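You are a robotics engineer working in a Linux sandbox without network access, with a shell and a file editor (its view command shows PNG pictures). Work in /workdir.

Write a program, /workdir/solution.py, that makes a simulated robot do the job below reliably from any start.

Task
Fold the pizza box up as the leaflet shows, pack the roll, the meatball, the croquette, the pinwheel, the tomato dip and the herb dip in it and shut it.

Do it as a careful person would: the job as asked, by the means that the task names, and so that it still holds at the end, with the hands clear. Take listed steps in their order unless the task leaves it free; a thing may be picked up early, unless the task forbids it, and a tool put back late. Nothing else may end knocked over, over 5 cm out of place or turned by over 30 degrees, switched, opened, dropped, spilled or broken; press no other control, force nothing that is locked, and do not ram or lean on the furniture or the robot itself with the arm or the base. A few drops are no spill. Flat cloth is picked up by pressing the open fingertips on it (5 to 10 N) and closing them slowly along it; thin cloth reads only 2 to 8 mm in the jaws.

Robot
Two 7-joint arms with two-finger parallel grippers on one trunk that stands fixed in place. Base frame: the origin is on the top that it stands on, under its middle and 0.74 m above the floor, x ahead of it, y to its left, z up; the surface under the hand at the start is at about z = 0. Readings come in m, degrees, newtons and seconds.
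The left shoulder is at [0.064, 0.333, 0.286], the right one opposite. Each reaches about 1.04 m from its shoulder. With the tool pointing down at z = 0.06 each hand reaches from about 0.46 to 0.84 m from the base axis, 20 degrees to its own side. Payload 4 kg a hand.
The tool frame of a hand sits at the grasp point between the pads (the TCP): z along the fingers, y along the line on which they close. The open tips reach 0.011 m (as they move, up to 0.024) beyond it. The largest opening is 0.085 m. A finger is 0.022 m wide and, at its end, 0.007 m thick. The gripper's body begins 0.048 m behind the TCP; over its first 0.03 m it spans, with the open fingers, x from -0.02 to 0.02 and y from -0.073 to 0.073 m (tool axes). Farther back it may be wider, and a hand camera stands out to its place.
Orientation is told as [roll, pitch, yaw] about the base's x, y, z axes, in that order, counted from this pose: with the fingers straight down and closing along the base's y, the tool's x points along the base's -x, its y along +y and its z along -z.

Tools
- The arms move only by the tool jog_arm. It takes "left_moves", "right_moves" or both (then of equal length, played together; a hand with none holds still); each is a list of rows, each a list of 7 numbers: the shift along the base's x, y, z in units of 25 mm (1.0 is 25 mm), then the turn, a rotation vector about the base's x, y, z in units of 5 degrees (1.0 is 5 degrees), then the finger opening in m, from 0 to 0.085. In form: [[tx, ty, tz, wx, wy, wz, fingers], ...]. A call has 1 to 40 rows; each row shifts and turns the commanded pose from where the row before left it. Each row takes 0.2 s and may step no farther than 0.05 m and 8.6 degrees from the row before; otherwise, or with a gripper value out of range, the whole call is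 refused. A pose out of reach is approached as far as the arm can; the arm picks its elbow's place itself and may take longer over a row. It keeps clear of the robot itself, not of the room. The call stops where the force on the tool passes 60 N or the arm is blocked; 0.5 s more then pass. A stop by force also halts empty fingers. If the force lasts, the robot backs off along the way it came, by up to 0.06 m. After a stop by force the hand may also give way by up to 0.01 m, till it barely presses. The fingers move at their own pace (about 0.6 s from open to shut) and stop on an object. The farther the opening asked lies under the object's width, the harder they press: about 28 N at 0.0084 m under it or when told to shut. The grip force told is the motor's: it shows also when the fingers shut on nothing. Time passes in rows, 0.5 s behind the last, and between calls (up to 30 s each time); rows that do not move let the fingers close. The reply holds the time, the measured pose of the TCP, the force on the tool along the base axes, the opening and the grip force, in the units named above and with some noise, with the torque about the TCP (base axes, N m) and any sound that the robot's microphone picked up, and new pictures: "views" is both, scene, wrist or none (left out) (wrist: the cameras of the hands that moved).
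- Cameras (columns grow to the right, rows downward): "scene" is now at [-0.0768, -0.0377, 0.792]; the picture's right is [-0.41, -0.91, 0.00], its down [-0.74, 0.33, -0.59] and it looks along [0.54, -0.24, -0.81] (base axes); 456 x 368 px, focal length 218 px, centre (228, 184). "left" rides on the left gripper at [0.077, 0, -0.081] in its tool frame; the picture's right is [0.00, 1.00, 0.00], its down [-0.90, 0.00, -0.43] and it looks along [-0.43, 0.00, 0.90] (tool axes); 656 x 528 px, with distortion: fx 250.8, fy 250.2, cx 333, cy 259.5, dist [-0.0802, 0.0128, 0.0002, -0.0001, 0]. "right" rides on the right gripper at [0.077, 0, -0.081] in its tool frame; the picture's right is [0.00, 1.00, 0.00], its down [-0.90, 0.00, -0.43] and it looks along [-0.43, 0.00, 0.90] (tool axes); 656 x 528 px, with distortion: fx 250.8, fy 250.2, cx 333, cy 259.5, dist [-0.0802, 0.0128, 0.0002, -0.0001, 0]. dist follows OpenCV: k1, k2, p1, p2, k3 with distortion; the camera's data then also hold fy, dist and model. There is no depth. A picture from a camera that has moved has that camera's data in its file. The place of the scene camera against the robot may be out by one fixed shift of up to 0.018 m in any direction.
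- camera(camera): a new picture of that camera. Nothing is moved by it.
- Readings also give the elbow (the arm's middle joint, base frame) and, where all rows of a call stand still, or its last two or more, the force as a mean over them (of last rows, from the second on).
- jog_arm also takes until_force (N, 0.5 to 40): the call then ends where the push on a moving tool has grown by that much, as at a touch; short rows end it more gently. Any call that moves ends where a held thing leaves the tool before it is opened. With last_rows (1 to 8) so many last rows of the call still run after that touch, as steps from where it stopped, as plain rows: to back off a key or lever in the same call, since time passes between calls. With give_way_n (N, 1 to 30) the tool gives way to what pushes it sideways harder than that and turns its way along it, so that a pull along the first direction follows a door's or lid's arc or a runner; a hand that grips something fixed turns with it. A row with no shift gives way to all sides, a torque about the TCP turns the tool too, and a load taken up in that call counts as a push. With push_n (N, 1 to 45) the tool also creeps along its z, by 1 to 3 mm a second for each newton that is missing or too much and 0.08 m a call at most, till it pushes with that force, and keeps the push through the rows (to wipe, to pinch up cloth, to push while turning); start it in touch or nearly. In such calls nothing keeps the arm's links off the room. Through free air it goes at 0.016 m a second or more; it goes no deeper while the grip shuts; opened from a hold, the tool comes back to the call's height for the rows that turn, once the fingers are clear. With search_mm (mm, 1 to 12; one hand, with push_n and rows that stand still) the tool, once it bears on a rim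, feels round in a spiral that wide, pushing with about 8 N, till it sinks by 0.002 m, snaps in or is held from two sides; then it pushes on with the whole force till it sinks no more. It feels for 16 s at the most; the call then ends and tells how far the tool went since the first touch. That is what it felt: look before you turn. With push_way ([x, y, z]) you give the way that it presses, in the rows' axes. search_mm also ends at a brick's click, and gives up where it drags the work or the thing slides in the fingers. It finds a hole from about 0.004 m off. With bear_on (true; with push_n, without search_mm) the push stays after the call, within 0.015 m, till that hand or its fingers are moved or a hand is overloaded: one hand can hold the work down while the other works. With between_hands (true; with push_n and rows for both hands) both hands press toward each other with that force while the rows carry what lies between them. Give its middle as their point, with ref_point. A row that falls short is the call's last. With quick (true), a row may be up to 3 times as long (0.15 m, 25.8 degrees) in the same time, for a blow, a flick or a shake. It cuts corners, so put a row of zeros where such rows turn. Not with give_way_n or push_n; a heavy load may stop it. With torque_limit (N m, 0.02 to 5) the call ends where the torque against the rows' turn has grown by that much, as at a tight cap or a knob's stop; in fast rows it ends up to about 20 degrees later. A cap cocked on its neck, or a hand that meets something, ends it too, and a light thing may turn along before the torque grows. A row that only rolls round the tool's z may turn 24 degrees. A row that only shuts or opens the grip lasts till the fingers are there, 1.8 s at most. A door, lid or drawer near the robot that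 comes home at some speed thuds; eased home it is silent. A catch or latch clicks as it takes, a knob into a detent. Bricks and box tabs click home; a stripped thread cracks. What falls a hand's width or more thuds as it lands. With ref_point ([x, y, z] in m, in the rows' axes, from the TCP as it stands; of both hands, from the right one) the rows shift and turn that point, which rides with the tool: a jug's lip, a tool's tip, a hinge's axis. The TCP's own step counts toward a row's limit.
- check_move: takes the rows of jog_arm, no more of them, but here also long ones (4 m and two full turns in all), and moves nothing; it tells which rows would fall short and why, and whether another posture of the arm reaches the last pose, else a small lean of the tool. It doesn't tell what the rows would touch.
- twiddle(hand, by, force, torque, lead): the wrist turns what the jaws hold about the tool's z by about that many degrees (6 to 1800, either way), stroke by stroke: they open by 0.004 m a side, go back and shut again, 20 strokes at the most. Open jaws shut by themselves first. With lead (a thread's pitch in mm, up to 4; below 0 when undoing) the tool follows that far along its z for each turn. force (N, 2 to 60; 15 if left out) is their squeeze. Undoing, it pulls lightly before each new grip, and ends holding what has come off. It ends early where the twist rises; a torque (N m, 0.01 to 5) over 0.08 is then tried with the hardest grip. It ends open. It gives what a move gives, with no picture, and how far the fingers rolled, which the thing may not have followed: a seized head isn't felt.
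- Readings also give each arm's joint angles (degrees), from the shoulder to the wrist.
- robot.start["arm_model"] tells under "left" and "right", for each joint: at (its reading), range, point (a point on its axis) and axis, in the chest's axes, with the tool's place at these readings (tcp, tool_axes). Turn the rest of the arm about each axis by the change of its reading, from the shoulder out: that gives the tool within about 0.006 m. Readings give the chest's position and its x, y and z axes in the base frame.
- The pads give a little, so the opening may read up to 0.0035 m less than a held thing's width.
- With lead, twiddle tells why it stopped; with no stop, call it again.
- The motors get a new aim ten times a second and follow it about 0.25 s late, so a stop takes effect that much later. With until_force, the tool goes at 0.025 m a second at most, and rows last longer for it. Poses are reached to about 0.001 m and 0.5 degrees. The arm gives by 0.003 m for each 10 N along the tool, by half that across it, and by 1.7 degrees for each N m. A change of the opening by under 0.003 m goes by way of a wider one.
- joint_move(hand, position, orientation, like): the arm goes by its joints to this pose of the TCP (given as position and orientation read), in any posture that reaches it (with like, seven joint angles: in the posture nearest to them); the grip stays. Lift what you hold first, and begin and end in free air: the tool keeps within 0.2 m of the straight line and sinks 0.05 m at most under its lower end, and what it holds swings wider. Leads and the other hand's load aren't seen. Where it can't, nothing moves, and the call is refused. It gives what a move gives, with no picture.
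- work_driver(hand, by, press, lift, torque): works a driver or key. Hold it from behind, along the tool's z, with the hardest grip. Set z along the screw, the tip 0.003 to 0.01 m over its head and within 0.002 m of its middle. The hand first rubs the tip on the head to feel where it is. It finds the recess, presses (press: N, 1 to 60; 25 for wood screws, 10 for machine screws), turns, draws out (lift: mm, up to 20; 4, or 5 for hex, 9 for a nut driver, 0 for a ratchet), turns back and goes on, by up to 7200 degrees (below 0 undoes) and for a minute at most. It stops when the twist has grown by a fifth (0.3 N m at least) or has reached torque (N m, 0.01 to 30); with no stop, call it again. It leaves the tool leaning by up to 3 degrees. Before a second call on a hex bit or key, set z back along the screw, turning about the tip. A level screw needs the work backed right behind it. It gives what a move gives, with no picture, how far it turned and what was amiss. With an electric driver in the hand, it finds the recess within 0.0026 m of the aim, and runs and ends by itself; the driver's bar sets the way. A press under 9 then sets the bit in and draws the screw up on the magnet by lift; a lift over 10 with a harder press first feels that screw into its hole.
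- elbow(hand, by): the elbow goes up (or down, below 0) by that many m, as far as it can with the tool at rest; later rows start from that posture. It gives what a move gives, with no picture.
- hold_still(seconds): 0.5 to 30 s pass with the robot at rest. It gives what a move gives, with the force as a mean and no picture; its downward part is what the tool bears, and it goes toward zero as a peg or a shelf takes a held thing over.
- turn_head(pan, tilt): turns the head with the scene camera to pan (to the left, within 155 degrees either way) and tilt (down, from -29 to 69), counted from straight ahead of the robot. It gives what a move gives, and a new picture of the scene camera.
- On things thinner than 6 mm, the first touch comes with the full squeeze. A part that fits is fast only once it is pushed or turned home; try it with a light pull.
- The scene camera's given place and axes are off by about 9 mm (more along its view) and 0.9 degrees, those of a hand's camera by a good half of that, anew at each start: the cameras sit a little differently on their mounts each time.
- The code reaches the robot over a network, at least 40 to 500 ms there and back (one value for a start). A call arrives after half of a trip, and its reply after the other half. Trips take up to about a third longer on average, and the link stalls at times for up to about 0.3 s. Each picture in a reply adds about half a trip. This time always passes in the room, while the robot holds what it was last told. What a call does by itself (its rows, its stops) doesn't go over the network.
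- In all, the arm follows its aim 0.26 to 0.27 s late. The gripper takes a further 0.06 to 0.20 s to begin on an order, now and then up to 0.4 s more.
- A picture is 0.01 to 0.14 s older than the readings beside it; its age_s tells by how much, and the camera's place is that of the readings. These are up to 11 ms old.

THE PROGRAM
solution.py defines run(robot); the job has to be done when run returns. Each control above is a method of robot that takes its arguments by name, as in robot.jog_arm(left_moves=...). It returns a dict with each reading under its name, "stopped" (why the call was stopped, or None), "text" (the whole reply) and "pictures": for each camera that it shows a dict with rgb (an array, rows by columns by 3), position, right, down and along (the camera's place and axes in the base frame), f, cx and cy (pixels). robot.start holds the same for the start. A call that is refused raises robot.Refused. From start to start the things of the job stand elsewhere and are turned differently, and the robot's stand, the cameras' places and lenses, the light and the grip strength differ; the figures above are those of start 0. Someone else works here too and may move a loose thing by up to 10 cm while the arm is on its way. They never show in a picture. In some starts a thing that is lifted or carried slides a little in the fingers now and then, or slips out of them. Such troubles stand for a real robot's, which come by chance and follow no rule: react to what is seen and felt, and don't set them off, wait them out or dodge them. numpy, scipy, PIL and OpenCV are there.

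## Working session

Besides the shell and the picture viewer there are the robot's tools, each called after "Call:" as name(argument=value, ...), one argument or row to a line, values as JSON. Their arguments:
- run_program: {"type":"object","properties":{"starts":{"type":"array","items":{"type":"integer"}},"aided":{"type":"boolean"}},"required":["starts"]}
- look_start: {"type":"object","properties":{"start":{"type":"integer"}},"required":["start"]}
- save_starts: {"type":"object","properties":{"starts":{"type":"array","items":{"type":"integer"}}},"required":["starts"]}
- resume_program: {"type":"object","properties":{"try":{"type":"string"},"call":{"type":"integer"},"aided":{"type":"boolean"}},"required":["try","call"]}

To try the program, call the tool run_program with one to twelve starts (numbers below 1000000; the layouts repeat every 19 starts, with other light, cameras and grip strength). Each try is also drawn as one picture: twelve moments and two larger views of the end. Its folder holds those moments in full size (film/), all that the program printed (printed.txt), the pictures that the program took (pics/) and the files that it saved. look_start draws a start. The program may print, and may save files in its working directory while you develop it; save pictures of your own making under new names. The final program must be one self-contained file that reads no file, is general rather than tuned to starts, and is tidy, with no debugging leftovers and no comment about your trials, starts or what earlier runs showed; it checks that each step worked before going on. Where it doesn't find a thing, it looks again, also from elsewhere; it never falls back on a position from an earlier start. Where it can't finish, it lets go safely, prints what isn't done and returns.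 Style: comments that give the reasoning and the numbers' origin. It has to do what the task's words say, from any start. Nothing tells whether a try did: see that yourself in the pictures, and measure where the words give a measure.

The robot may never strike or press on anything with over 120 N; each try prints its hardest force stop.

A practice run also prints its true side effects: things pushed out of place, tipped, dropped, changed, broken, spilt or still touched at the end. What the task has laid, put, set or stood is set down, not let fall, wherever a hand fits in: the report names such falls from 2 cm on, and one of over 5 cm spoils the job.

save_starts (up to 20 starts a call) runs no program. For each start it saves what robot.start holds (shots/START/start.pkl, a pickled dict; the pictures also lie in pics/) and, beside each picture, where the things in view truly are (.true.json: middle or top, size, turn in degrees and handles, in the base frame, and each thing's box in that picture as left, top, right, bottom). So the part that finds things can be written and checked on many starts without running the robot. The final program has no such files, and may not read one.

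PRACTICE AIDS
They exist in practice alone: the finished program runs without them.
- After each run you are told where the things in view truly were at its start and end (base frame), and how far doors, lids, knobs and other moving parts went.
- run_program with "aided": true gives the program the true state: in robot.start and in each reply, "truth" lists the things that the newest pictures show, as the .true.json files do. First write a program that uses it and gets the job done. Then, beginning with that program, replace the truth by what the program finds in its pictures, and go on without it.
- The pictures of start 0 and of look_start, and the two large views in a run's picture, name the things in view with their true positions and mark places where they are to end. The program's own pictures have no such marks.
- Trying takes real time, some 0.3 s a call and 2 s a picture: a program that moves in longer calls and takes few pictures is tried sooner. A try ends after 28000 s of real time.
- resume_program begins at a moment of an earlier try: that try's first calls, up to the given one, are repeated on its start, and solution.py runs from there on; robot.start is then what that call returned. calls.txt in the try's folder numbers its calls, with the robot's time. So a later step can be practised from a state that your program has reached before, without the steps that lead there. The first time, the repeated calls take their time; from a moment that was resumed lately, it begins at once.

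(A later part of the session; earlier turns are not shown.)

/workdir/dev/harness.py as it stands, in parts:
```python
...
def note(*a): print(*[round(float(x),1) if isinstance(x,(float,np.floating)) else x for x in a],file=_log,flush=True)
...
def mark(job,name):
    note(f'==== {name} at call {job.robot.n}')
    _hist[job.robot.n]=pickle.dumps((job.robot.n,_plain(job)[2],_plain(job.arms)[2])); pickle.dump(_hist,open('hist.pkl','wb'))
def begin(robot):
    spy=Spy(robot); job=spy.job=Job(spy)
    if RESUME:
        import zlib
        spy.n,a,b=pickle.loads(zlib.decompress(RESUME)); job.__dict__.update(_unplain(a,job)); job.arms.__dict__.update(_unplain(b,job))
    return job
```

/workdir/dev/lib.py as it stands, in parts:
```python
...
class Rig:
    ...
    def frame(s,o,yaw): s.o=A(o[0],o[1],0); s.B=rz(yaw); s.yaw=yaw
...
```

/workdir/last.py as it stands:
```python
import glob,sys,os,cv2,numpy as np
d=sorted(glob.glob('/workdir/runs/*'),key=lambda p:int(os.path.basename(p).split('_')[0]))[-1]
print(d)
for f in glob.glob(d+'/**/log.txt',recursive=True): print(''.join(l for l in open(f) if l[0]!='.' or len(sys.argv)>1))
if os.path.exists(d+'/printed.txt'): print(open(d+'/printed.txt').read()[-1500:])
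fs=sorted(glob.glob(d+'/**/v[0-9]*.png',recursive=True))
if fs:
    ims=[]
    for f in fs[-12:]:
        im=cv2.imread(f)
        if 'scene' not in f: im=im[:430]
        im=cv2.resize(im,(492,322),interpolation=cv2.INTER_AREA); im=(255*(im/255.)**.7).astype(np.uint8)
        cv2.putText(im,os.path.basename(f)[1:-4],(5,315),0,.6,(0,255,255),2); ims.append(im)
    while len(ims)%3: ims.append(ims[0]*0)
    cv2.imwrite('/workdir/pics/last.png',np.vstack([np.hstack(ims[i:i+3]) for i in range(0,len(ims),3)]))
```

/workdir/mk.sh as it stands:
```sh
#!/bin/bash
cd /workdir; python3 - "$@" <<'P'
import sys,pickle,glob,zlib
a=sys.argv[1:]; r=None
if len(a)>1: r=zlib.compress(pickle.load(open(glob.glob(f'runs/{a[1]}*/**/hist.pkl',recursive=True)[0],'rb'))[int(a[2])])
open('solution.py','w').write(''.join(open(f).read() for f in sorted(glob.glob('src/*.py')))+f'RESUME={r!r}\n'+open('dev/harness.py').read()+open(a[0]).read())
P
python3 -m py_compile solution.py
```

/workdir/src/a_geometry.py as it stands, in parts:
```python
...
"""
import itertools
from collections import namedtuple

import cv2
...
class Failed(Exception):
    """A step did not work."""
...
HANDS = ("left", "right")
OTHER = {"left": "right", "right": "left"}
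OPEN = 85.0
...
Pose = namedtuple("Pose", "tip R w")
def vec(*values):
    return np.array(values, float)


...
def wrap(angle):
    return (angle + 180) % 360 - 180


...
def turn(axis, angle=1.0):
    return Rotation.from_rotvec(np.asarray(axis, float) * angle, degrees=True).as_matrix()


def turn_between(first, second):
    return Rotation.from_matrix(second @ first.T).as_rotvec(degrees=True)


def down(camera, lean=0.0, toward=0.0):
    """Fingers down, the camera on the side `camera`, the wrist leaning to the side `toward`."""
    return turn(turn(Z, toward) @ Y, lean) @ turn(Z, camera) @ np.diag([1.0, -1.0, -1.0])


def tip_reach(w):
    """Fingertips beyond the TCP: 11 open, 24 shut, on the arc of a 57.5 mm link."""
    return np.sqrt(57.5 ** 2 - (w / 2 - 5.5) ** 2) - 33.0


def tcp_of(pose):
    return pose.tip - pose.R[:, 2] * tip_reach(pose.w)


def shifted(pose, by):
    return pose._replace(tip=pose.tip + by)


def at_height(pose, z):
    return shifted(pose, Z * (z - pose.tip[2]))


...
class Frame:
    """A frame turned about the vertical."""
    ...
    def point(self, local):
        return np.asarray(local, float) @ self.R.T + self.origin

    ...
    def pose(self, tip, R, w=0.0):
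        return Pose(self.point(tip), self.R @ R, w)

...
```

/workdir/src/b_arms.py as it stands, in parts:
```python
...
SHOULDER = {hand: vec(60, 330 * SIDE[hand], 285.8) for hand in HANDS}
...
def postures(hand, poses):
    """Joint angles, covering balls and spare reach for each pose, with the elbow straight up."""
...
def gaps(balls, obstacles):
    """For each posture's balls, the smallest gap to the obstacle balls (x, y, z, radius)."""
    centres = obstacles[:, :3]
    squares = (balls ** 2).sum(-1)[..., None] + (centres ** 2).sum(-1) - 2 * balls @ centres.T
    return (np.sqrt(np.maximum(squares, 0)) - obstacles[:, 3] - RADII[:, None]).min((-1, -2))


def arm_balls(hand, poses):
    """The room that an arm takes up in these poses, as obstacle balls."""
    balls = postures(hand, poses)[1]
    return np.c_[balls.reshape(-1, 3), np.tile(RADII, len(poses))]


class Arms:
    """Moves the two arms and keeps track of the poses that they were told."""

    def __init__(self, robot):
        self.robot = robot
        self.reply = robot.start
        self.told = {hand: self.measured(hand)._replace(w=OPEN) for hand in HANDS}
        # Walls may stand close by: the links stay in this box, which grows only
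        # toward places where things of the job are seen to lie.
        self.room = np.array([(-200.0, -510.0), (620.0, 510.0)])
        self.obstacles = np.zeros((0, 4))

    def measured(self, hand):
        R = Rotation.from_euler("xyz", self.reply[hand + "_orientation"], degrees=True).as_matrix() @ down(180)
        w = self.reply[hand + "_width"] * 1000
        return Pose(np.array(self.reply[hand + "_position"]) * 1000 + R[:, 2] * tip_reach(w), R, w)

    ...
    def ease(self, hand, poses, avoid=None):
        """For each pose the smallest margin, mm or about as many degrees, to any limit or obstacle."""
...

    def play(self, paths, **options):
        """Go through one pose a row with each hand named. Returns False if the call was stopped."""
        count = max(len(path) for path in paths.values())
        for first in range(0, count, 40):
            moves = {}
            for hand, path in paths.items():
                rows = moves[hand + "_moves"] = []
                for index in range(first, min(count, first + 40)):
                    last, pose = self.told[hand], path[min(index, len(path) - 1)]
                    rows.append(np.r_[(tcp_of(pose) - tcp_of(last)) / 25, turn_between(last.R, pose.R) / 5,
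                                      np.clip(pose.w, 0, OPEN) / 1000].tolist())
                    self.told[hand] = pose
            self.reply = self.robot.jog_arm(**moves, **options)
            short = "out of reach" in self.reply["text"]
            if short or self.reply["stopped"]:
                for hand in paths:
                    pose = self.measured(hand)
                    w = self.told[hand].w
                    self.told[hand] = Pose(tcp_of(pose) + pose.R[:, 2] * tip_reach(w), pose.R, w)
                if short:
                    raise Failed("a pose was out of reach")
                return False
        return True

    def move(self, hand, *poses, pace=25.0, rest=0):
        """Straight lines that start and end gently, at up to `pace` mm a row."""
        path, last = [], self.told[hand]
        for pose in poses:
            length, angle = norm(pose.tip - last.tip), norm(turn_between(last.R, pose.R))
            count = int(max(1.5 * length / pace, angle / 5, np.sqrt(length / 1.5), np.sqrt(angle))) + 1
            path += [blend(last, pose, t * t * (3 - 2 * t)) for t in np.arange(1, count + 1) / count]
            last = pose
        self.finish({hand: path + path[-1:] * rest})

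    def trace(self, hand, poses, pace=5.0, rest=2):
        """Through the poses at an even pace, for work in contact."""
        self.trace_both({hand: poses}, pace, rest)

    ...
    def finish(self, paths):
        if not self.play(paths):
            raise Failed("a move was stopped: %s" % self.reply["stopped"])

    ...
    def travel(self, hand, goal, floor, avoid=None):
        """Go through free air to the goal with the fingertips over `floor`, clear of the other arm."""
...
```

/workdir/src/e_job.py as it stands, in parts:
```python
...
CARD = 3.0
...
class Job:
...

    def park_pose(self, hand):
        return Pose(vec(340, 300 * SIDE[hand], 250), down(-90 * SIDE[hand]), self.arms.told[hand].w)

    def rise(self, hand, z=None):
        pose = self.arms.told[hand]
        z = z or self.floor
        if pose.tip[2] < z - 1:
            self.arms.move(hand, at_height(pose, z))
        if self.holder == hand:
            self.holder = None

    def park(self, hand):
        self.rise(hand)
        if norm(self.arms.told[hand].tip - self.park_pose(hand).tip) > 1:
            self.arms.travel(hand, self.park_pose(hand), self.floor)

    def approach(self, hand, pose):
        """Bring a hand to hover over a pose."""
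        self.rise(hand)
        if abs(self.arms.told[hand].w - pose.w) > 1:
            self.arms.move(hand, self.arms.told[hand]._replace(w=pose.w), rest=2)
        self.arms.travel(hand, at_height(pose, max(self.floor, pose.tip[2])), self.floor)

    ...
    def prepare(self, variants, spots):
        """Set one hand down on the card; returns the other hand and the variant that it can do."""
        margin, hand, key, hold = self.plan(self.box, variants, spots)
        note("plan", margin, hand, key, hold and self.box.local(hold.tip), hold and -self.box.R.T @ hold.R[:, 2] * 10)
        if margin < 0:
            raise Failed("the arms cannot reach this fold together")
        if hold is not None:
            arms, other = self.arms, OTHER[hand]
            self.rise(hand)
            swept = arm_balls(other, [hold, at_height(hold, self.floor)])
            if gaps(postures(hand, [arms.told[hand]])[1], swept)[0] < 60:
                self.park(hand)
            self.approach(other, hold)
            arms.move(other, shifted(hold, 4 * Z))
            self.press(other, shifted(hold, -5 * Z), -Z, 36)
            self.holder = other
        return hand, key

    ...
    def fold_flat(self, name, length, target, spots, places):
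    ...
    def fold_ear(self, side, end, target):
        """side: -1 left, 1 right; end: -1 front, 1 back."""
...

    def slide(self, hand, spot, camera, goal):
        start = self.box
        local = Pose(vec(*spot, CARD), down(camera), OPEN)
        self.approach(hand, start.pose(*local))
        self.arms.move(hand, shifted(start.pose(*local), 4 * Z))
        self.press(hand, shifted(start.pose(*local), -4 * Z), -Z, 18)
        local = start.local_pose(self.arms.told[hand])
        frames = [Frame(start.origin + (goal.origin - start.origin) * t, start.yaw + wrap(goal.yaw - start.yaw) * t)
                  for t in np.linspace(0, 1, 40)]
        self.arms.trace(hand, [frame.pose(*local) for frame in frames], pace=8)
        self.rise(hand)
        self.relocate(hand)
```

View /workdir/start0/pics/000_scene.png

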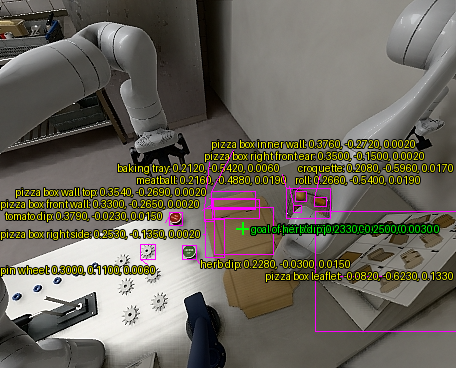

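View /workdir/pics/maps.png

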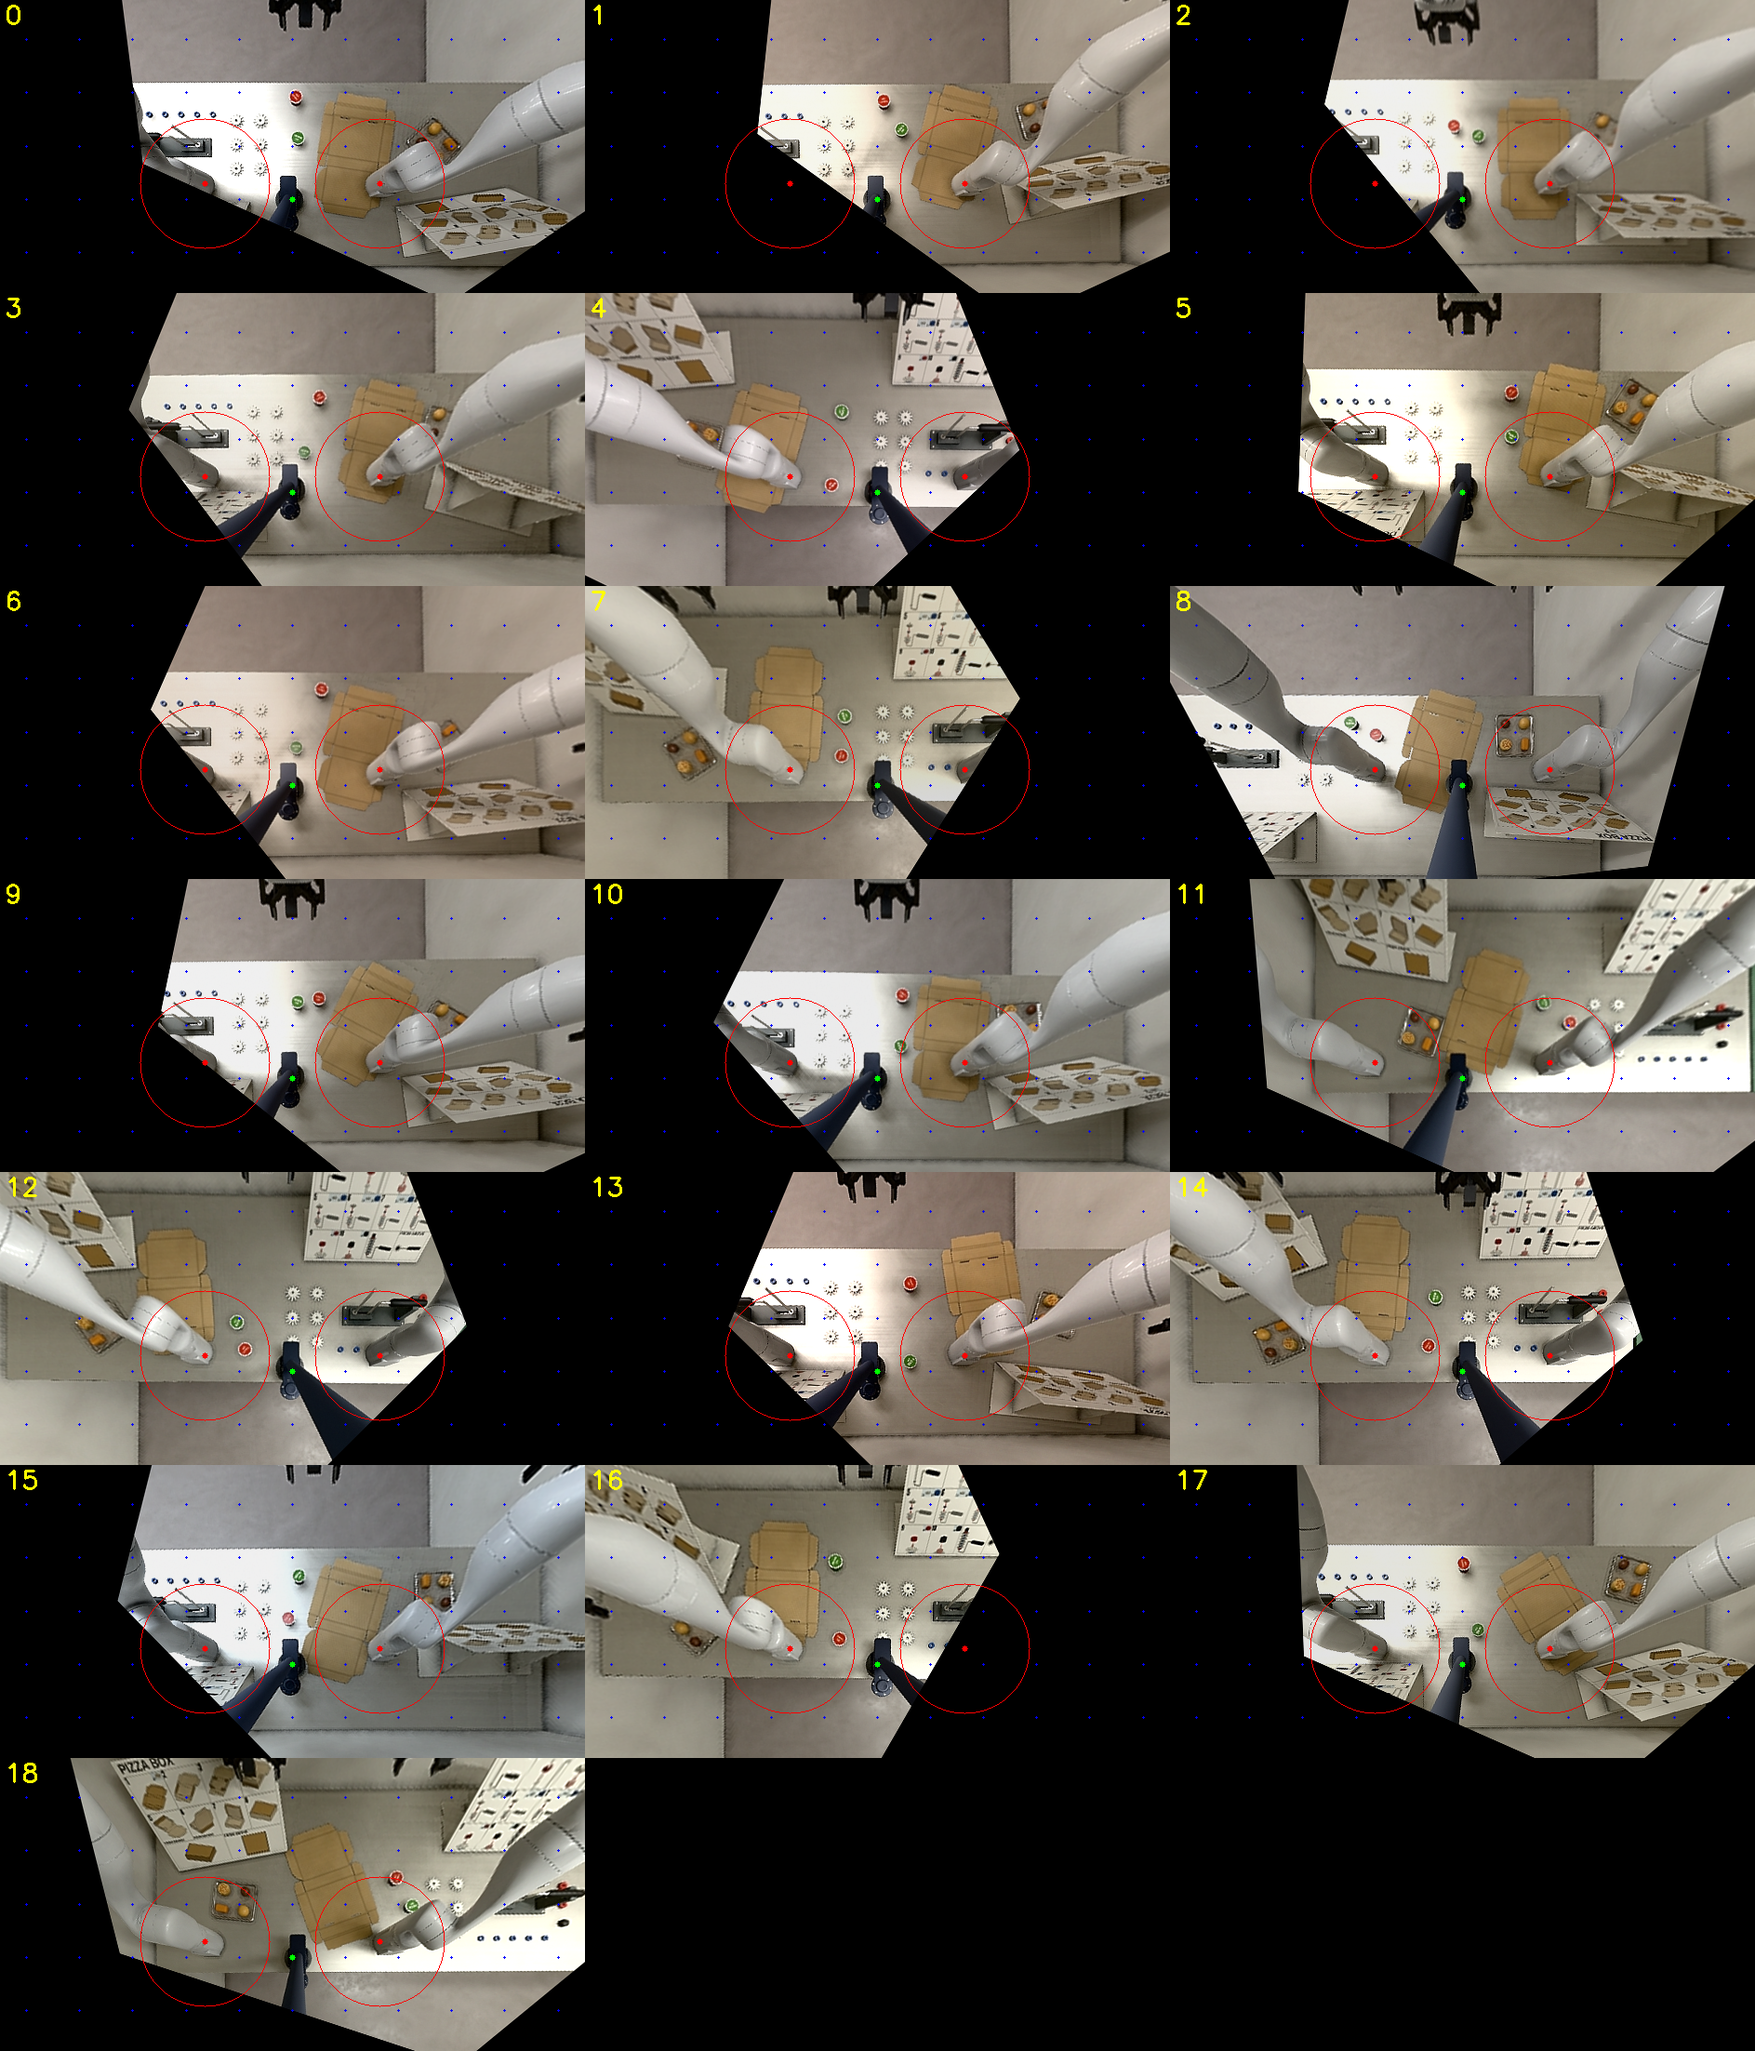

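```bash
cd /workdir && python3 - <<'P'
import re
s=open('src/e_job.py').read()
a=s.index('    def park_pose'); b=s.index('    def rise')
s=s[:a]+s[b:]
a=s.index('    def park('); b=s.index('    def approach')
s=s[:a]+'''    def make_way(self, hand, poses):
        """Take this hand aside if the other one needs the room for these poses."""
        arms = self.arms
        swept = arm_balls(OTHER[hand], poses + [at_height(p, max(self.floor, p.tip[2])) for p in poses])
        if gaps(postures(hand, [arms.told[hand]])[1], swept)[0] > 35:
            return
        self.rise(hand)
        swept = np.vstack([swept, arm_balls(OTHER[hand], [arms.told[OTHER[hand]]])])
        places = [Frame(SHOULDER[hand][:2], yaw).pose((r, 0, z), down(camera), arms.told[hand].w)
                  for yaw in range(-90, 91, 10) for r in (270, 340, 410, 480) for z in (120, 200, 300)
                  for camera in (-120, -60, 0, 60, 120)]
        joints, balls, _ = postures(hand, places)
        merit = (np.minimum(np.minimum(gaps(balls, swept) - 45, arms.ease(hand, places)), 15)
                 - np.abs(joints - arms.joints(hand)).max(1) / 20)
        arms.travel(hand, places[np.argmax(merit)], self.floor)

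'''+s[b:]
s=s.replace('''            swept = arm_balls(other, [hold, at_height(hold, self.floor)])
            if gaps(postures(hand, [arms.told[hand]])[1], swept)[0] < 60:
                self.park(hand)
''','''            self.make_way(hand, [hold])
''')
s=s.replace('''        self.approach(hand, start.pose(*local))
''','''        self.make_way(OTHER[hand], [start.pose(*local), goal.pose(*local)])
        self.approach(hand, start.pose(*local))
''')
open('src/e_job.py','w').write(s)
P
cat > dev/e6.py <<'P'
def run(robot):
    j=begin(robot); a=j.arms; L,R=HANDS
    j.slide(L,(0,0),180,Frame((290,-115),190))
    mark(j,'slid')
    spots=[(u,v) for u in (-45,0,45) for v in (-25,25)]
    j.fold_flat('left side',39.5,160,[s for s in spots if s[0]>=0],(-25,25)); mark(j,'ls')
    j.fold_flat('right side',39.5,160,[s for s in spots if s[0]<=0],(-25,25)); mark(j,'rs')
    for s,e in ((1,-1),(-1,-1),(-1,1),(1,1)):
        j.fold_ear(s,e,160); mark(j,'ear')
P
./mk.sh dev/e6.py 015 19
```

```text
(no output)
```

Call:
resume_program(
  try="015_start17",
  call=19,
  aided=true,
)

```text
start 17: the program crashed; ended at 86 s after 14 calls; force stops 0; side effects: none; picture: runs/016_start17/film.png
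truly, at the start (base frame, m): pizza box middle [0.24, -0.305, 0.002], turned 121.0 degrees; roll middle [0.348, -0.679, 0.019], turned -20.0 degrees; pizza box inside top [0.238, -0.306, 0.003], turned 121.0 degrees; meatball middle [0.367, -0.609, 0.019], turned -20.0 degrees; croquette middle [0.271, -0.658, 0.017], turned -20.0 degrees; pinwheel middle [0.29, -0.588, 0.014], turned -20.0 degrees; tomato dip middle [0.362, -0.007, 0.015], turned 10.0 degrees; herb dip middle [0.12, -0.059, 0.015], turned 151.0 degrees; baking tray middle [0.319, -0.633, 0.006], turned 75.0 degrees; pizza box leaflet middle [-0.071, -0.66, 0.133], turned 105.0 degrees; pizza box left lid wing middle [0.131, -0.495, 0.002], turned to 0.0 degrees (shut 90.0, open 0.0); pin wheel middle [0.3, 0.11, 0.006], turned -79.0 degrees; pizza box left back ear middle [0.217, -0.454, 0.002], turned to 0.0 degrees (shut 90.0, open 0.0); pizza box inner wall middle [0.363, -0.232, 0.002], turned to 0.0 degrees (shut 90.0, open 0.0); pin wheel middle [0.3, 0.2, 0.006], turned -90.0 degrees; pizza box wall top middle [0.343, -0.243, 0.002], turned to -0.0 degrees (shut 90.0, open 0.0)
truly, at the end (base frame, m): pizza box middle [0.297, -0.18, 0.002], turned 151.0 degrees; roll middle [0.348, -0.679, 0.019], turned -20.0 degrees; pizza box inside top [0.296, -0.182, 0.003], turned 151.0 degrees; meatball middle [0.367, -0.609, 0.019], turned -20.0 degrees; croquette middle [0.271, -0.658, 0.017], turned -20.0 degrees; pinwheel middle [0.29, -0.588, 0.014], turned -20.0 degrees; tomato dip middle [0.388, 0.119, 0.015], turned 10.0 degrees; herb dip middle [0.388, 0.21, 0.015], turned 151.0 degrees; pizza box front wall middle [0.344, -0.095, 0.002], turned to -0.0 degrees (shut 90.0, open 0.0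); pizza box wall top middle [0.355, -0.075, 0.002], turned to 0.0 degrees (shut 90.0, open 0.0); pizza box right front ear middle [0.242, -0.038, 0.002], turned to 0.3 degrees (shut 90.0, open 0.0); pizza box right side middle [0.195, -0.124, 0.002], turned to 0.5 degrees (shut 90.0, open 0.0); pizza box inner wall middle [0.366, -0.055, 0.002], turned to 0.0 degrees (shut 90.0, open 0.0); pizza box back wall middle [0.251, -0.265, 0.002], turned to 0.0 degrees (shut 90.0, open 0.0); pizza box left front ear middle [0.447, -0.15, 0.002], turned to 0.3 degrees (shut 90.0, open 0.0); pizza box left side middle [0.399, -0.237, 0.002], turned to 0.3 degrees (shut 90.0, open 0.0)
truly, parts that move: pizza box left lid wing turns from 90 (shut) to 0 (open) degrees: 0 at the start, 0 to 0 on the way, 0 at the end; pizza box left back ear turns from 90 (shut) to 0 (open) degrees: 0 at the start, 0 to 0 on the way, 0 at the end; pizza box inner wall turns from 90 (shut) to 0 (open) degrees: 0 at the start, 0 to 0 on the way, 0 at the end; pizza box wall top turns from 90 (shut) to 0 (open) degrees: -0 at the start, -0 to -0 on the way, 0 at the end; pizza box front wall turns from 90 (shut) to 0 (open) degrees: -0 at the start, -0 to -0 on the way, -0 at the end; pizza box left front ear turns from 90 (shut) to 0 (open) degrees: 0 at the start, 0 to 0.3 on the way, 0.3 at the end; pizza box left side turns from 90 (shut) to 0 (open) degrees: 0 at the start, 0 to 0.3 on the way, 0.3 at the end; pizza box right front ear turns from 90 (shut) to 0 (open) degrees: 0 at the start, 0 to 0.3 on the way, 0.3 at the end
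Traceback (most recent call last):
  File "solution.py", line 605, in run
    j.slide(L,(0,0),180,Frame((290,-115),190))
    ~~~~~~~^^^^^^^^^^^^^^^^^^^^^^^^^^^^^^^^^^^
  File "solution.py", line 531, in slide
    self.rise(hand)
    ~~~~~~~~~^^^^^^
  File "solution.py", line 365, in rise
    self.arms.move(hand, at_height(pose, z))
    ~~~~~~~~~~~~~~^^^^^^^^^^^^^^^^^^^^^^^^^^
  File "solution.py", line 262, in move
    self.finish({hand: path + path[-1:] * rest})
    ~~~~~~~~~~~^^^^^^^^^^^^^^^^^^^^^^^^^^^^^^^^^
  File "solution.py", line 279, in finish
    raise Failed("a move was stopped: %s" % self.reply["stopped"])
<run_path>.Failed: a move was stopped: stopped in row 4 (left hand): the held thing left the tool; the commanded pose is now the measured one
```

```bash
cd /workdir && python3 last.py
```

```text
/workdir/runs/016_start17
#24 66s press l[0.3 1.1 2.9] e[0.3 1.1 3.9] w85.3 F[1.5 0.6 4. ] 
#25 67s press l[-0.6  0.9  2.8] e[-0.6  0.9  7.3] w85.6 F[ 3.6 -0.4  9.9] 
#26 69s press l[-0.8  1.   2.7] e[-0.8  1.   9.3] w85.6 F[ 5.5 -1.5 13.2] 
#27 70s press l[-0.9  0.9  2.7] e[-0.9  0.9 10.5] w85.6 F[ 5.1  0.2 13.2] 
#28 72s press l[-0.9  0.8  2.6] e[-0.9  0.8 11.6] w85.6 F[ 5.2 -0.3 16. ] 
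#29 73s press l[-1.   0.9  2.6] e[-1.   0.9 12.6] w85.6 F[ 4.5 -0.5 15.6] 
#30 75s press l[-1.   0.9  2.6] e[-1.   0.9 13.6] w85.6 F[ 5.6 -1.8 17.6] 
#31 84s slide l[ 129.8 -136.     1.7] e[-7.2  6.7 12.7] w86.3 F[-2.6  5.2 18.7] 
#32 85s slide l[ 129.8 -136.1    1.7] e[-7.2  6.6 12.7] w86.3 F[-3.4  6.9 18.9] 
#33 86s rise l[ 137.8 -143.4    8.6] e[  0.7  -0.7 -66.4] w85.3 F[-1.5 -1.1  1.8]  stopped in row 4 (left hand): the held thing left the tool; the commanded pose is now the measured one

Traceback (most recent call last):
  File "solution.py", line 605, in run
    j.slide(L,(0,0),180,Frame((290,-115),190))
    ~~~~~~~^^^^^^^^^^^^^^^^^^^^^^^^^^^^^^^^^^^
  File "solution.py", line 531, in slide
    self.rise(hand)
    ~~~~~~~~~^^^^^^
  File "solution.py", line 365, in rise
    self.arms.move(hand, at_height(pose, z))
    ~~~~~~~~~~~~~~^^^^^^^^^^^^^^^^^^^^^^^^^^
  File "solution.py", line 262, in move
    self.finish({hand: path + path[-1:] * rest})
    ~~~~~~~~~~~^^^^^^^^^^^^^^^^^^^^^^^^^^^^^^^^^
  File "solution.py", line 279, in finish
    raise Failed("a move was stopped: %s" % self.reply["stopped"])
<run_path>.Failed: a move was stopped: stopped in row 4 (left hand): the held thing left the tool; the commanded pose is now the measured one
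```

```bash
cd /workdir && python3 - <<'P'
s=open('src/b_arms.py').read()
a=s.index('    def play'); b=s.index('    def move')
s=s[:a]+'''    def play(self, paths, **options):
        """Go through one pose a row with each hand named. Returns False if the call was stopped."""
        first, count = 0, max(len(path) for path in paths.values())
        while first < count:
            moves = {}
            for hand, path in paths.items():
                rows = moves[hand + "_moves"] = []
                for index in range(first, min(count, first + 40)):
                    last, pose = self.told[hand], path[min(index, len(path) - 1)]
                    rows.append(np.r_[(tcp_of(pose) - tcp_of(last)) / 25, turn_between(last.R, pose.R) / 5,
                                      np.clip(pose.w, 0, OPEN) / 1000].tolist())
                    self.told[hand] = pose
            self.reply = self.robot.jog_arm(**moves, **options)
            stopped, short = self.reply["stopped"], "out of reach" in self.reply["text"]
            if not stopped and not short:
                first += 40
                continue
            for hand in paths:
                self.told[hand] = with_opening(self.measured(hand), self.told[hand].w)
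            if short:
                raise Failed("a pose was out of reach")
            # Card that both fingers touched counts as held, so leaving it ends a call too.
            if "left the tool" not in stopped or self.carrying:
                return False
            first += int(re.search(r"row (\\d+)", stopped + " row 40").group(1))
            first = min(first, count - 1)
        return True

'''+s[b:]
s=s.replace('''        pose = self.told[hand]
        self.finish({hand: [Pose(tcp_of(pose) + pose.R[:, 2] * tip_reach(w), pose.R, w)] * 3})''','''        self.finish({hand: [with_opening(self.told[hand], w)] * 3})''')
s=s.replace('''class Arms:
    """Moves the two arms and keeps track of the poses that they were told."""
''','''class Arms:
    """Moves the two arms and keeps track of the poses that they were told."""

    carrying = False
''')
open('src/b_arms.py','w').write(s)
s=open('src/a_geometry.py').read()
s=s.replace('import itertools\n','import itertools\nimport re\n')
s=s.replace('''def shifted(''','''def with_opening(pose, w):
    """The same TCP with another opening."""
    return Pose(tcp_of(pose) + pose.R[:, 2] * tip_reach(w), pose.R, w)


def shifted(''')
open('src/a_geometry.py','w').write(s)
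s=open('src/e_job.py').read()
a=s.index('    def slide')
s=s[:a]+'''    def slide(self, hand, spot, camera, goal, w=70, depth=8, pace=8):
        start = self.box
        local = Pose(vec(*spot, CARD), down(camera), w)
        self.make_way(OTHER[hand], [start.pose(*local), goal.pose(*local)])
        self.approach(hand, start.pose(*local))
        self.arms.move(hand, shifted(start.pose(*local), 4 * Z))
        local = shifted(local, -depth * Z)
        frames = [Frame(start.origin + (goal.origin - start.origin) * t, start.yaw + wrap(goal.yaw - start.yaw) * t)
                  for t in np.linspace(0, 1, 10)]
        self.arms.trace(hand, [frame.pose(*local) for frame in frames], pace=pace)
        self.rise(hand)
        self.relocate(hand)
        note("slid", start.local(self.box.origin), self.box.yaw - start.yaw, "of", start.local(goal.origin), goal.yaw - start.yaw)


'''
open('src/e_job.py','w').write(s)
P
cat > dev/e6.py <<'P'
def run(robot):
    j=begin(robot); a=j.arms; L,R=HANDS
    def by(x,y,t): return Frame(j.box.origin[:2]+(x,y),j.box.yaw+t)
    j.slide(L,(0,0),180,by(30,40,0))
    j.slide(L,(0,0),180,by(20,45,0),w=0)
    j.slide(L,(0,0),180,by(0,50,0),w=0,depth=2)
    j.slide(L,(0,0),180,by(0,0,30),w=80)
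    j.slide(L,(117,-100),180,by(0,0,20),w=32,depth=5)
    j.slide(L,(117,-5),180,by(0,0,20),w=80,depth=8)
    mark(j,'slid')
P
./mk.sh dev/e6.py 015 19
```

```text
(no output)
```

Call:
resume_program(
  try="015_start17",
  call=19,
  aided=true,
)

```text
start 17: the program ran to its end; ended at 121 s after 37 calls; force stops 0; side effects: none; picture: runs/017_start17/film.png
truly, at the start (base frame, m): pizza box middle [0.24, -0.305, 0.002], turned 121.0 degrees; roll middle [0.348, -0.679, 0.019], turned -20.0 degrees; pizza box inside top [0.238, -0.306, 0.003], turned 121.0 degrees; meatball middle [0.367, -0.609, 0.019], turned -20.0 degrees; croquette middle [0.271, -0.658, 0.017], turned -20.0 degrees; pinwheel middle [0.29, -0.588, 0.014], turned -20.0 degrees; tomato dip middle [0.362, -0.007, 0.015], turned 10.0 degrees; herb dip middle [0.12, -0.059, 0.015], turned 151.0 degrees; baking tray middle [0.319, -0.633, 0.006], turned 75.0 degrees; pizza box leaflet middle [-0.071, -0.66, 0.133], turned 105.0 degrees; pizza box left lid wing middle [0.131, -0.495, 0.002], turned to 0.0 degrees (shut 90.0, open 0.0); pin wheel middle [0.3, 0.11, 0.006], turned -79.0 degrees; pizza box left back ear middle [0.217, -0.454, 0.002], turned to 0.0 degrees (shut 90.0, open 0.0); pizza box inner wall middle [0.363, -0.232, 0.002], turned to 0.0 degrees (shut 90.0, open 0.0); pin wheel middle [0.3, 0.2, 0.006], turned -90.0 degrees; pizza box wall top middle [0.343, -0.243, 0.002], turned to -0.0 degrees (shut 90.0, open 0.0)
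truly, at the end (base frame, m): pizza box middle [0.253, -0.227, 0.002], turned 146.0 degrees; roll middle [0.348, -0.679, 0.019], turned -20.0 degrees; pizza box inside top [0.252, -0.228, 0.003], turned 146.0 degrees; meatball middle [0.367, -0.609, 0.019], turned -20.0 degrees; croquette middle [0.271, -0.658, 0.017], turned -20.0 degrees; pinwheel middle [0.29, -0.588, 0.014], turned -20.0 degrees; herb dip middle [0.388, 0.21, 0.015], turned 151.0 degrees; pizza box right side middle [0.156, -0.162, 0.002], turned to -0.0 degrees (shut 90.0, open 0.0); pizza box right back ear middle [0.102, -0.241, 0.002], turned to 0.7 degrees (shut 90.0, open 0.0); pizza box right front ear middle [0.21, -0.08, 0.002], turned to 1.4 degrees (shut 90.0, open 0.0); pizza box back wall middle [0.199, -0.307, 0.002], turned to 0.0 degrees (shut 90.0, open 0.0); pizza box front wall middle [0.306, -0.146, 0.002], turned to 0.5 degrees (shut 90.0, open 0.0); pizza box wall top middle [0.319, -0.127, 0.002], turned to -0.0 degrees (shut 90.0, open 0.0); pizza box right lid wing middle [0.057, -0.325, 0.002], turned to 0.0 degrees (shut 90.0, open 0.0); pizza box inner wall middle [0.332, -0.108, 0.002], turned to -0.0 degrees (shut 90.0, open 0.0); pizza box lid middle [0.148, -0.383, 0.002], turned to -0.0 degrees (shut 90.0, open 0.0)
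truly, parts that move: pizza box left lid wing turns from 90 (shut) to 0 (open) degrees: 0 at the start, 0 to 0 on the way, 0 at the end; pizza box left back ear turns from 90 (shut) to 0 (open) degrees: 0 at the start, 0 to 0.3 on the way, 0.3 at the end; pizza box inner wall turns from 90 (shut) to 0 (open) degrees: 0 at the start, 0 to 0 on the way, -0 at the end; pizza box wall top turns from 90 (shut) to 0 (open) degrees: -0 at the start, -0 to -0 on the way, -0 at the end; pizza box front wall turns from 90 (shut) to 0 (open) degrees: -0 at the start, -0 to 0.5 on the way, 0.5 at the end; pizza box left front ear turns from 90 (shut) to 0 (open) degrees: 0 at the start, 0 to 0 on the way, 0 at the end; pizza box back wall turns from 90 (shut) to 0 (open) degrees: -0 at the start, -0 to 0.4 on the way, 0 at the end; pizza box left side turns from 90 (shut) to 0 (open) degrees: 0 at the start, 0 to 0.3 on the way, 0.3 at the end
```

```bash
cd /workdir && python3 last.py
```

```text
/workdir/runs/017_start17
#23 66s slide l[ 15.2 -41.9   2.6] e[-3.6  4.4  7.6] w71.0 F[-1.7  2.6  8.5] 
#25 LOOK  [ 256.1 -278.3] 121.0 
slid [ 14.6 -29.6   0. ] 0.0 of [ 18.8 -46.3   0. ] 0.0
#29 76s slide l[ 25.3 -37.    2.6] e[-2.9  3.3  7.6] w0.0 F[-2.6  3.4  8.3] 
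#31 LOOK  [ 269.1 -249.1] 121.7 
slid [ 18.3 -26.2   0. ] 0.7 of [ 28.3 -40.3   0. ] 0.0
#34 85s slide l[ 41.5 -26.3   2.5] e[-1.  -0.   1.5] w0.0 F[-2.1  1.5  5.9] 
#36 LOOK  [ 270.3 -223.3] 122.6 
slid [ 21.3 -14.6   0. ] 0.9 of [ 42.5 -26.3   0. ] 0.0
#40 95s slide l[-3.9 -0.3  2.4] e[-3.9 -0.3  7.4] w81.3 F[-0.3 -1.1 10.7] 
#41 96s rise l[1.3 0.  5. ] e[  1.3   0.  -70. ] w80.1 F[-0.3 -0.1 -0.4]  stopped in row 4 (left hand): the held thing left the tool; the commanded pose is now the measured one
#43 LOOK  [ 267.9 -222. ] 123.0 
slid [2.4 1.2 0. ] 0.4 of [0. 0. 0.] 30.0
#47 107s slide l[141.2 -55.6   2.7] e[-2.9 -1.6  4.7] w32.5 F[-1.2 -2.9  8.5] 
#49 LOOK  [ 258.7 -221.2] 136.1 
slid [5.7 7.3 0. ] 13.1 of [0. 0. 0.] 20.0
#53 118s slide l[109.3  33.6   2.5] e[-2.4 -1.7  7.5] w82.1 F[-0.2 -4.5 13. ] 
#54 120s rise l[111.8  36.   10.1] e[  0.1   0.7 -64.9] w80.1 F[0.4 0.3 1.4]  stopped in row 4 (left hand): the held thing left the tool; the commanded pose is now the measured one
#56 LOOK  [ 251.7 -228.1] 146.2 
slid [0.3 9.9 0. ] 10.1 of [0. 0. 0.] 20.0
==== slid at call 56
```

```bash
cd /workdir
cat > dev/e6.py <<'P'
def run(robot):
    j=begin(robot); a=j.arms; L,R=HANDS
    def about(spot,t):
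        p=j.box.point(vec(*spot,0)); return Frame(p+turn(Z,t)@(j.box.origin-p),j.box.yaw+t)
    def to(x,y): return Frame(j.box.origin[:2]+1.45*((x,y)-j.box.origin[:2]),j.box.yaw)
    j.slide(L,(-20,20),180,to(240,-120),w=0)
    j.slide(L,(117,-100),180,about((117,-100),60),w=32,depth=5)
    j.slide(L,(0,0),180,to(290,-115),w=0)
    mark(j,'slid')
    spots=[(u,v) for u in (-45,0,45) for v in (-25,25)]
    j.fold_flat('left side',39.5,160,[s for s in spots if s[0]>=0],(-25,25)); mark(j,'ls')
    j.fold_flat('right side',39.5,160,[s for s in spots if s[0]<=0],(-25,25)); mark(j,'rs')
    for s,e in ((1,-1),(-1,-1),(-1,1),(1,1)):
        j.fold_ear(s,e,160); mark(j,'ear')
P
./mk.sh dev/e6.py 017 56
```

```text
(no output)
```

Call:
resume_program(
  try="017_start17",
  call=56,
  aided=true,
)

```text
start 17: the program crashed; ended at 306 s after 90 calls; force stops 0; side effects: pizza box is still touched; picture: runs/018_start17/film.png
truly, at the start (base frame, m): pizza box middle [0.24, -0.305, 0.002], turned 121.0 degrees; roll middle [0.348, -0.679, 0.019], turned -20.0 degrees; pizza box inside top [0.238, -0.306, 0.003], turned 121.0 degrees; meatball middle [0.367, -0.609, 0.019], turned -20.0 degrees; croquette middle [0.271, -0.658, 0.017], turned -20.0 degrees; pinwheel middle [0.29, -0.588, 0.014], turned -20.0 degrees; tomato dip middle [0.362, -0.007, 0.015], turned 10.0 degrees; herb dip middle [0.12, -0.059, 0.015], turned 151.0 degrees; baking tray middle [0.319, -0.633, 0.006], turned 75.0 degrees; pizza box leaflet middle [-0.071, -0.66, 0.133], turned 105.0 degrees; pizza box left lid wing middle [0.131, -0.495, 0.002], turned to 0.0 degrees (shut 90.0, open 0.0); pin wheel middle [0.3, 0.11, 0.006], turned -79.0 degrees; pizza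 box left back ear middle [0.217, -0.454, 0.002], turned to 0.0 degrees (shut 90.0, open 0.0); pizza box inner wall middle [0.363, -0.232, 0.002], turned to 0.0 degrees (shut 90.0, open 0.0); pin wheel middle [0.3, 0.2, 0.006], turned -90.0 degrees; pizza box wall top middle [0.343, -0.243, 0.002], turned to -0.0 degrees (shut 90.0, open 0.0)
truly, at the end (base frame, m): pizza box middle [0.294, -0.112, 0.001], turned 170.0 degrees; pizza box inside top [0.294, -0.113, 0.003], turned 170.0 degrees; meatball middle [0.367, -0.609, 0.019], turned -20.0 degrees; croquette middle [0.271, -0.658, 0.017], turned -20.0 degrees; pinwheel middle [0.29, -0.588, 0.014], turned -20.0 degrees; tomato dip middle [0.388, 0.119, 0.015], turned 10.0 degrees; herb dip middle [0.388, 0.21, 0.015], turned 151.0 degrees; pizza box right side middle [0.18, -0.091, 0.008], turned to 17.4 degrees (shut 90.0, open 0.0); pizza box back wall middle [0.277, -0.207, 0.002], turned to 0.2 degrees (shut 90.0, open 0.0); pizza box right back ear middle [0.163, -0.185, 0.008], turned to 0.7 degrees (shut 90.0, open 0.0); pizza box front wall middle [0.312, -0.017, 0.002], turned to 0.1 degrees (shut 90.0, open 0.0); pizza box right front ear middle [0.198, 0.006, 0.008], turned to 0.1 degrees (shut 90.0, open 0.0); pizza box left lid wing middle [0.365, -0.319, 0.002], turned to 0.0 degrees (shut 90.0, open 0.0); pizza box left side middle [0.394, -0.13, 0.021], turned to 75.4 degrees (shut 90.0, open 0.0); pizza box wall top middle [0.316, 0.006, 0.002], turned to 0.0 degrees (shut 90.0, open 0.0); pizza box lid middle [0.26, -0.297, 0.002], turned to -0.0 degrees (shut 90.0, open 0.0)
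truly, parts that move: pizza box left lid wing turns from 90 (shut) to 0 (open) degrees: 0 at the start, 0 to 0 on the way, 0 at the end; pizza box left back ear turns from 90 (shut) to 0 (open) degrees: 0 at the start, -12.1 to 0.3 on the way, -1.1 at the end; pizza box inner wall turns from 90 (shut) to 0 (open) degrees: 0 at the start, 0 to 0 on the way, -0 at the end; pizza box wall top turns from 90 (shut) to 0 (open) degrees: -0 at the start, -0 to -0 on the way, 0 at the end; pizza box front wall turns from 90 (shut) to 0 (open) degrees: -0 at the start, -0 to 0.5 on the way, 0.1 at the end; pizza box left front ear turns from 90 (shut) to 0 (open) degrees: 0 at the start, -12.1 to 0 on the way, -1.1 at the end; pizza box back wall turns from 90 (shut) to 0 (open) degrees: -0 at the start, -0 to 0.4 on the way, 0.2 at the end; pizza box left side turns from 90 (shut) to 0 (open) degrees: 0 at the start, 0 to 140.4 on the way, 75.4 at the end
Traceback (most recent call last):
  File "solution.py", line 627, in run
    j.fold_ear(s,e,160); mark(j,'ear')
    ~~~~~~~~~~^^^^^^^^^
  File "solution.py", line 520, in fold_ear
    hand, camera = self.prepare(variants, spots)
                   ~~~~~~~~~~~~^^^^^^^^^^^^^^^^^
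  File "solution.py", line 457, in prepare
    self.press(other, shifted(hold, -5 * Z), -Z, 36)
    ~~~~~~~~~~^^^^^^^^^^^^^^^^^^^^^^^^^^^^^^^^^^^^^^
  File "solution.py", line 470, in press
    raise Failed("the hand met nothing to press on")
<run_path>.Failed: the hand met nothing to press on
```

```bash
cd /workdir && python3 last.py
```

```text
/workdir/runs/018_start17
#60 134s slide l[ 76.  -96.1   2.5] e[-5.1  4.8  7.5] w0.0 F[-4.1  3.6 12.4] 
#62 LOOK  [ 240.7 -122.4] 148.9 
slid [ 67.8 -81.8   0. ] 2.6 of [ 101.1 -120.9    0. ] 0.0
#66 147s slide l[119.  -99.7   2.2] e[2.  0.3 4.2] w32.7 F[ 5.4  0.6 14.1] 
#67 148s rise l[ 116.4 -100.3    8.7] e[ -0.6  -0.3 -66.3] w31.9 F[0.8 0.7 0.4]  stopped in row 4 (left hand): the held thing left the tool; the commanded pose is now the measured one
#69 LOOK  [282.1 -97.7] 167.5 
slid [-22.7 -42.6   0. ] 18.6 of [ -28.1 -151.3    0. ] -300.0
#73 159s slide l[-16.   21.1   2.4] e[ 0.6 -1.   7.4] w0.1 F[ 4.3 -4.4 15.2] 
#75 LOOK  [ 290.5 -114.3] 167.1 
slid [-11.8  14.4   0. ] -0.4 of [-16.6  22.1   0. ] 0.0
==== slid at call 75
plan 24.4 left (25, 0) [45.  25.   5.3] [ 1.  -1.8  9.8]
#80 173s press r[44.9 25.   4.3] e[-0.1 -0.   4. ] w0.0 F[ 0.2  2.  14.8] 
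#81 175s press r[44.9 25.   4.1] e[-0.1  0.   7.8] w0.0 F[ 0.4  2.4 23.2] 
#82 177s press r[45.  25.1  4. ] e[-0.   0.1 10.9] w0.0 F[-0.6  4.9 34.7] 
#84 LOOK  [ 290.5 -114.3] 167.1 
#87 186s press l[-146.8  -25.3    0.2] e[-5.4 -0.3  1.2] w0.1 F[-7.3  1.7 -0.2] 
#88 187s press l[-146.5  -26.     1.1] e[-8.8 -1.   2.1] w0.1 F[-10.   -0.6  -0.2] 
#89 189s press l[-145.7  -26.6    1.3] e[-10.3  -1.6   2.3] w0.1 F[-13.6  -0.7  -0.4] 
#90 192s lift_edge l[-131.1  -28.3   30.4] e[-10.1  -3.3   4. ] w0.1 F[-10.5  -3.8   5.2] 
#92 LOOK LS=22 [ 288.7 -112.4] 167.8 
#93 201s fold_flat l[-84.8 -22.4  21.2] e[-4.1  0.2  8.6] w0.1 F[-3.  -1.8 11.2] 
#94 LOOK LBE=-12 LFE=-12 LS=140 [ 288.7 -112.4] 167.8 
#97 LOOK LS=76 [ 288.7 -112.3] 167.8 
==== ls at call 97
plan 25.3 left (25, 180) [-45.  -25.    5.3] [-1.  -1.8  9.8]
#102 218s press r[-45.6 -25.7   4.6] e[-0.6 -0.7  4.3] w0.0 F[0.5 1.5 9.2] 
#103 220s press r[-45.6 -25.6   4.4] e[-0.6 -0.6  8.1] w0.0 F[ 1.6  2.1 16.3] 
#104 222s press r[-45.7 -25.7   4.3] e[-0.7 -0.7 12. ] w0.0 F[ 3.6  3.1 26.2] 
#105 223s press r[-45.7 -25.7   4.2] e[-0.7 -0.7 14.3] w0.0 F[ 4.4  6.3 33.5] 
#109 LOOK LS=76 [ 289.3 -112.1] 167.8 
#111 236s lift_edge l[153.5  25.5  -0.1] e[0.5 0.5 1. ] w0.1 F[ 0.  -0.5  2.3] 
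#112 238s press l[146.6  23.8  -0. ] e[ 5.2 -1.2  1.1] w0.1 F[ 7.1 -2.   4.8] 
#113 240s press l[145.   25.2  -0.1] e[7.4 0.2 1. ] w0.1 F[10.3 -0.2  4.2] 
#114 241s press l[143.6  25.8  -0.2] e[8.1 0.8 0.8] w0.1 F[12.3 -0.3  7.1] 
#115 242s press l[143.   26.1   0.1] e[8.5 1.1 1.1] w0.1 F[13.5  1.2  5.9] 
#116 246s lift_edge l[130.2  26.1  27.3] e[10.1  1.1  1.2] w0.1 F[13.2 -0.9  5.4] 
#118 LOOK LS=76 RS=18 [ 295.5 -112.8] 169.2 
#120 LOOK LS=76 RS=18 [ 295.6 -112.8] 169.3 
#123 LOOK LS=76 RS=18 [ 295.5 -112.6] 169.2 
==== rs at call 123
plan 22.8 left 180 [-45.   25.    5.3] [-2.1  0.   9.8]
#127 270s press r[-44.7  24.7   4.6] e[ 0.3 -0.3  4.3] w0.0 F[1.6 2.3 9.9] 
#128 272s press r[-44.7  24.6   4.4] e[ 0.3 -0.4  8.1] w0.0 F[ 1.9  2.7 22.1] 
#129 274s press r[-44.8  24.6   4.3] e[ 0.2 -0.4 11.4] w0.0 F[ 3.9  2.2 28. ] 
#130 275s press r[-44.8  24.6   4.2] e[ 0.2 -0.4 13.3] w0.0 F[ 3.7  3.  33.6] 
#132 LOOK LS=75 RS=17 [ 293.6 -113.1] 169.5 
#135 LOOK LS=75 RS=17 [ 293.7 -112.9] 169.6 
#138 LOOK LS=75 [ 293.8 -112.9] 169.5 
==== ear at call 138
plan 27.6 right 180 [45.  25.   5.3] [ 2.1 -0.   9.8]
#143 302s press l[44.5 24.7  4.6] e[-0.5 -0.3  4.3] w0.1 F[ 1.2 -1.8  8.4] 
#144 303s press l[44.5 24.8  4.4] e[-0.5 -0.2  8.1] w0.1 F[ 1.4 -3.9 16. ] 
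#145 305s press l[44.3 24.9  4.2] e[-0.7 -0.1 11.9] w0.1 F[ 5.5 -7.2 25.1] 
#146 306s press l[44.4 25.1  4.2] e[-0.6  0.1 14.6] w0.1 F[ 2.6 -7.8 30.5] 

Traceback (most recent call last):
  File "solution.py", line 627, in run
    j.fold_ear(s,e,160); mark(j,'ear')
    ~~~~~~~~~~^^^^^^^^^
  File "solution.py", line 520, in fold_ear
    hand, camera = self.prepare(variants, spots)
                   ~~~~~~~~~~~~^^^^^^^^^^^^^^^^^
  File "solution.py", line 457, in prepare
    self.press(other, shifted(hold, -5 * Z), -Z, 36)
    ~~~~~~~~~~^^^^^^^^^^^^^^^^^^^^^^^^^^^^^^^^^^^^^^
  File "solution.py", line 470, in press
    raise Failed("the hand met nothing to press on")
<run_path>.Failed: the hand met nothing to press on
```

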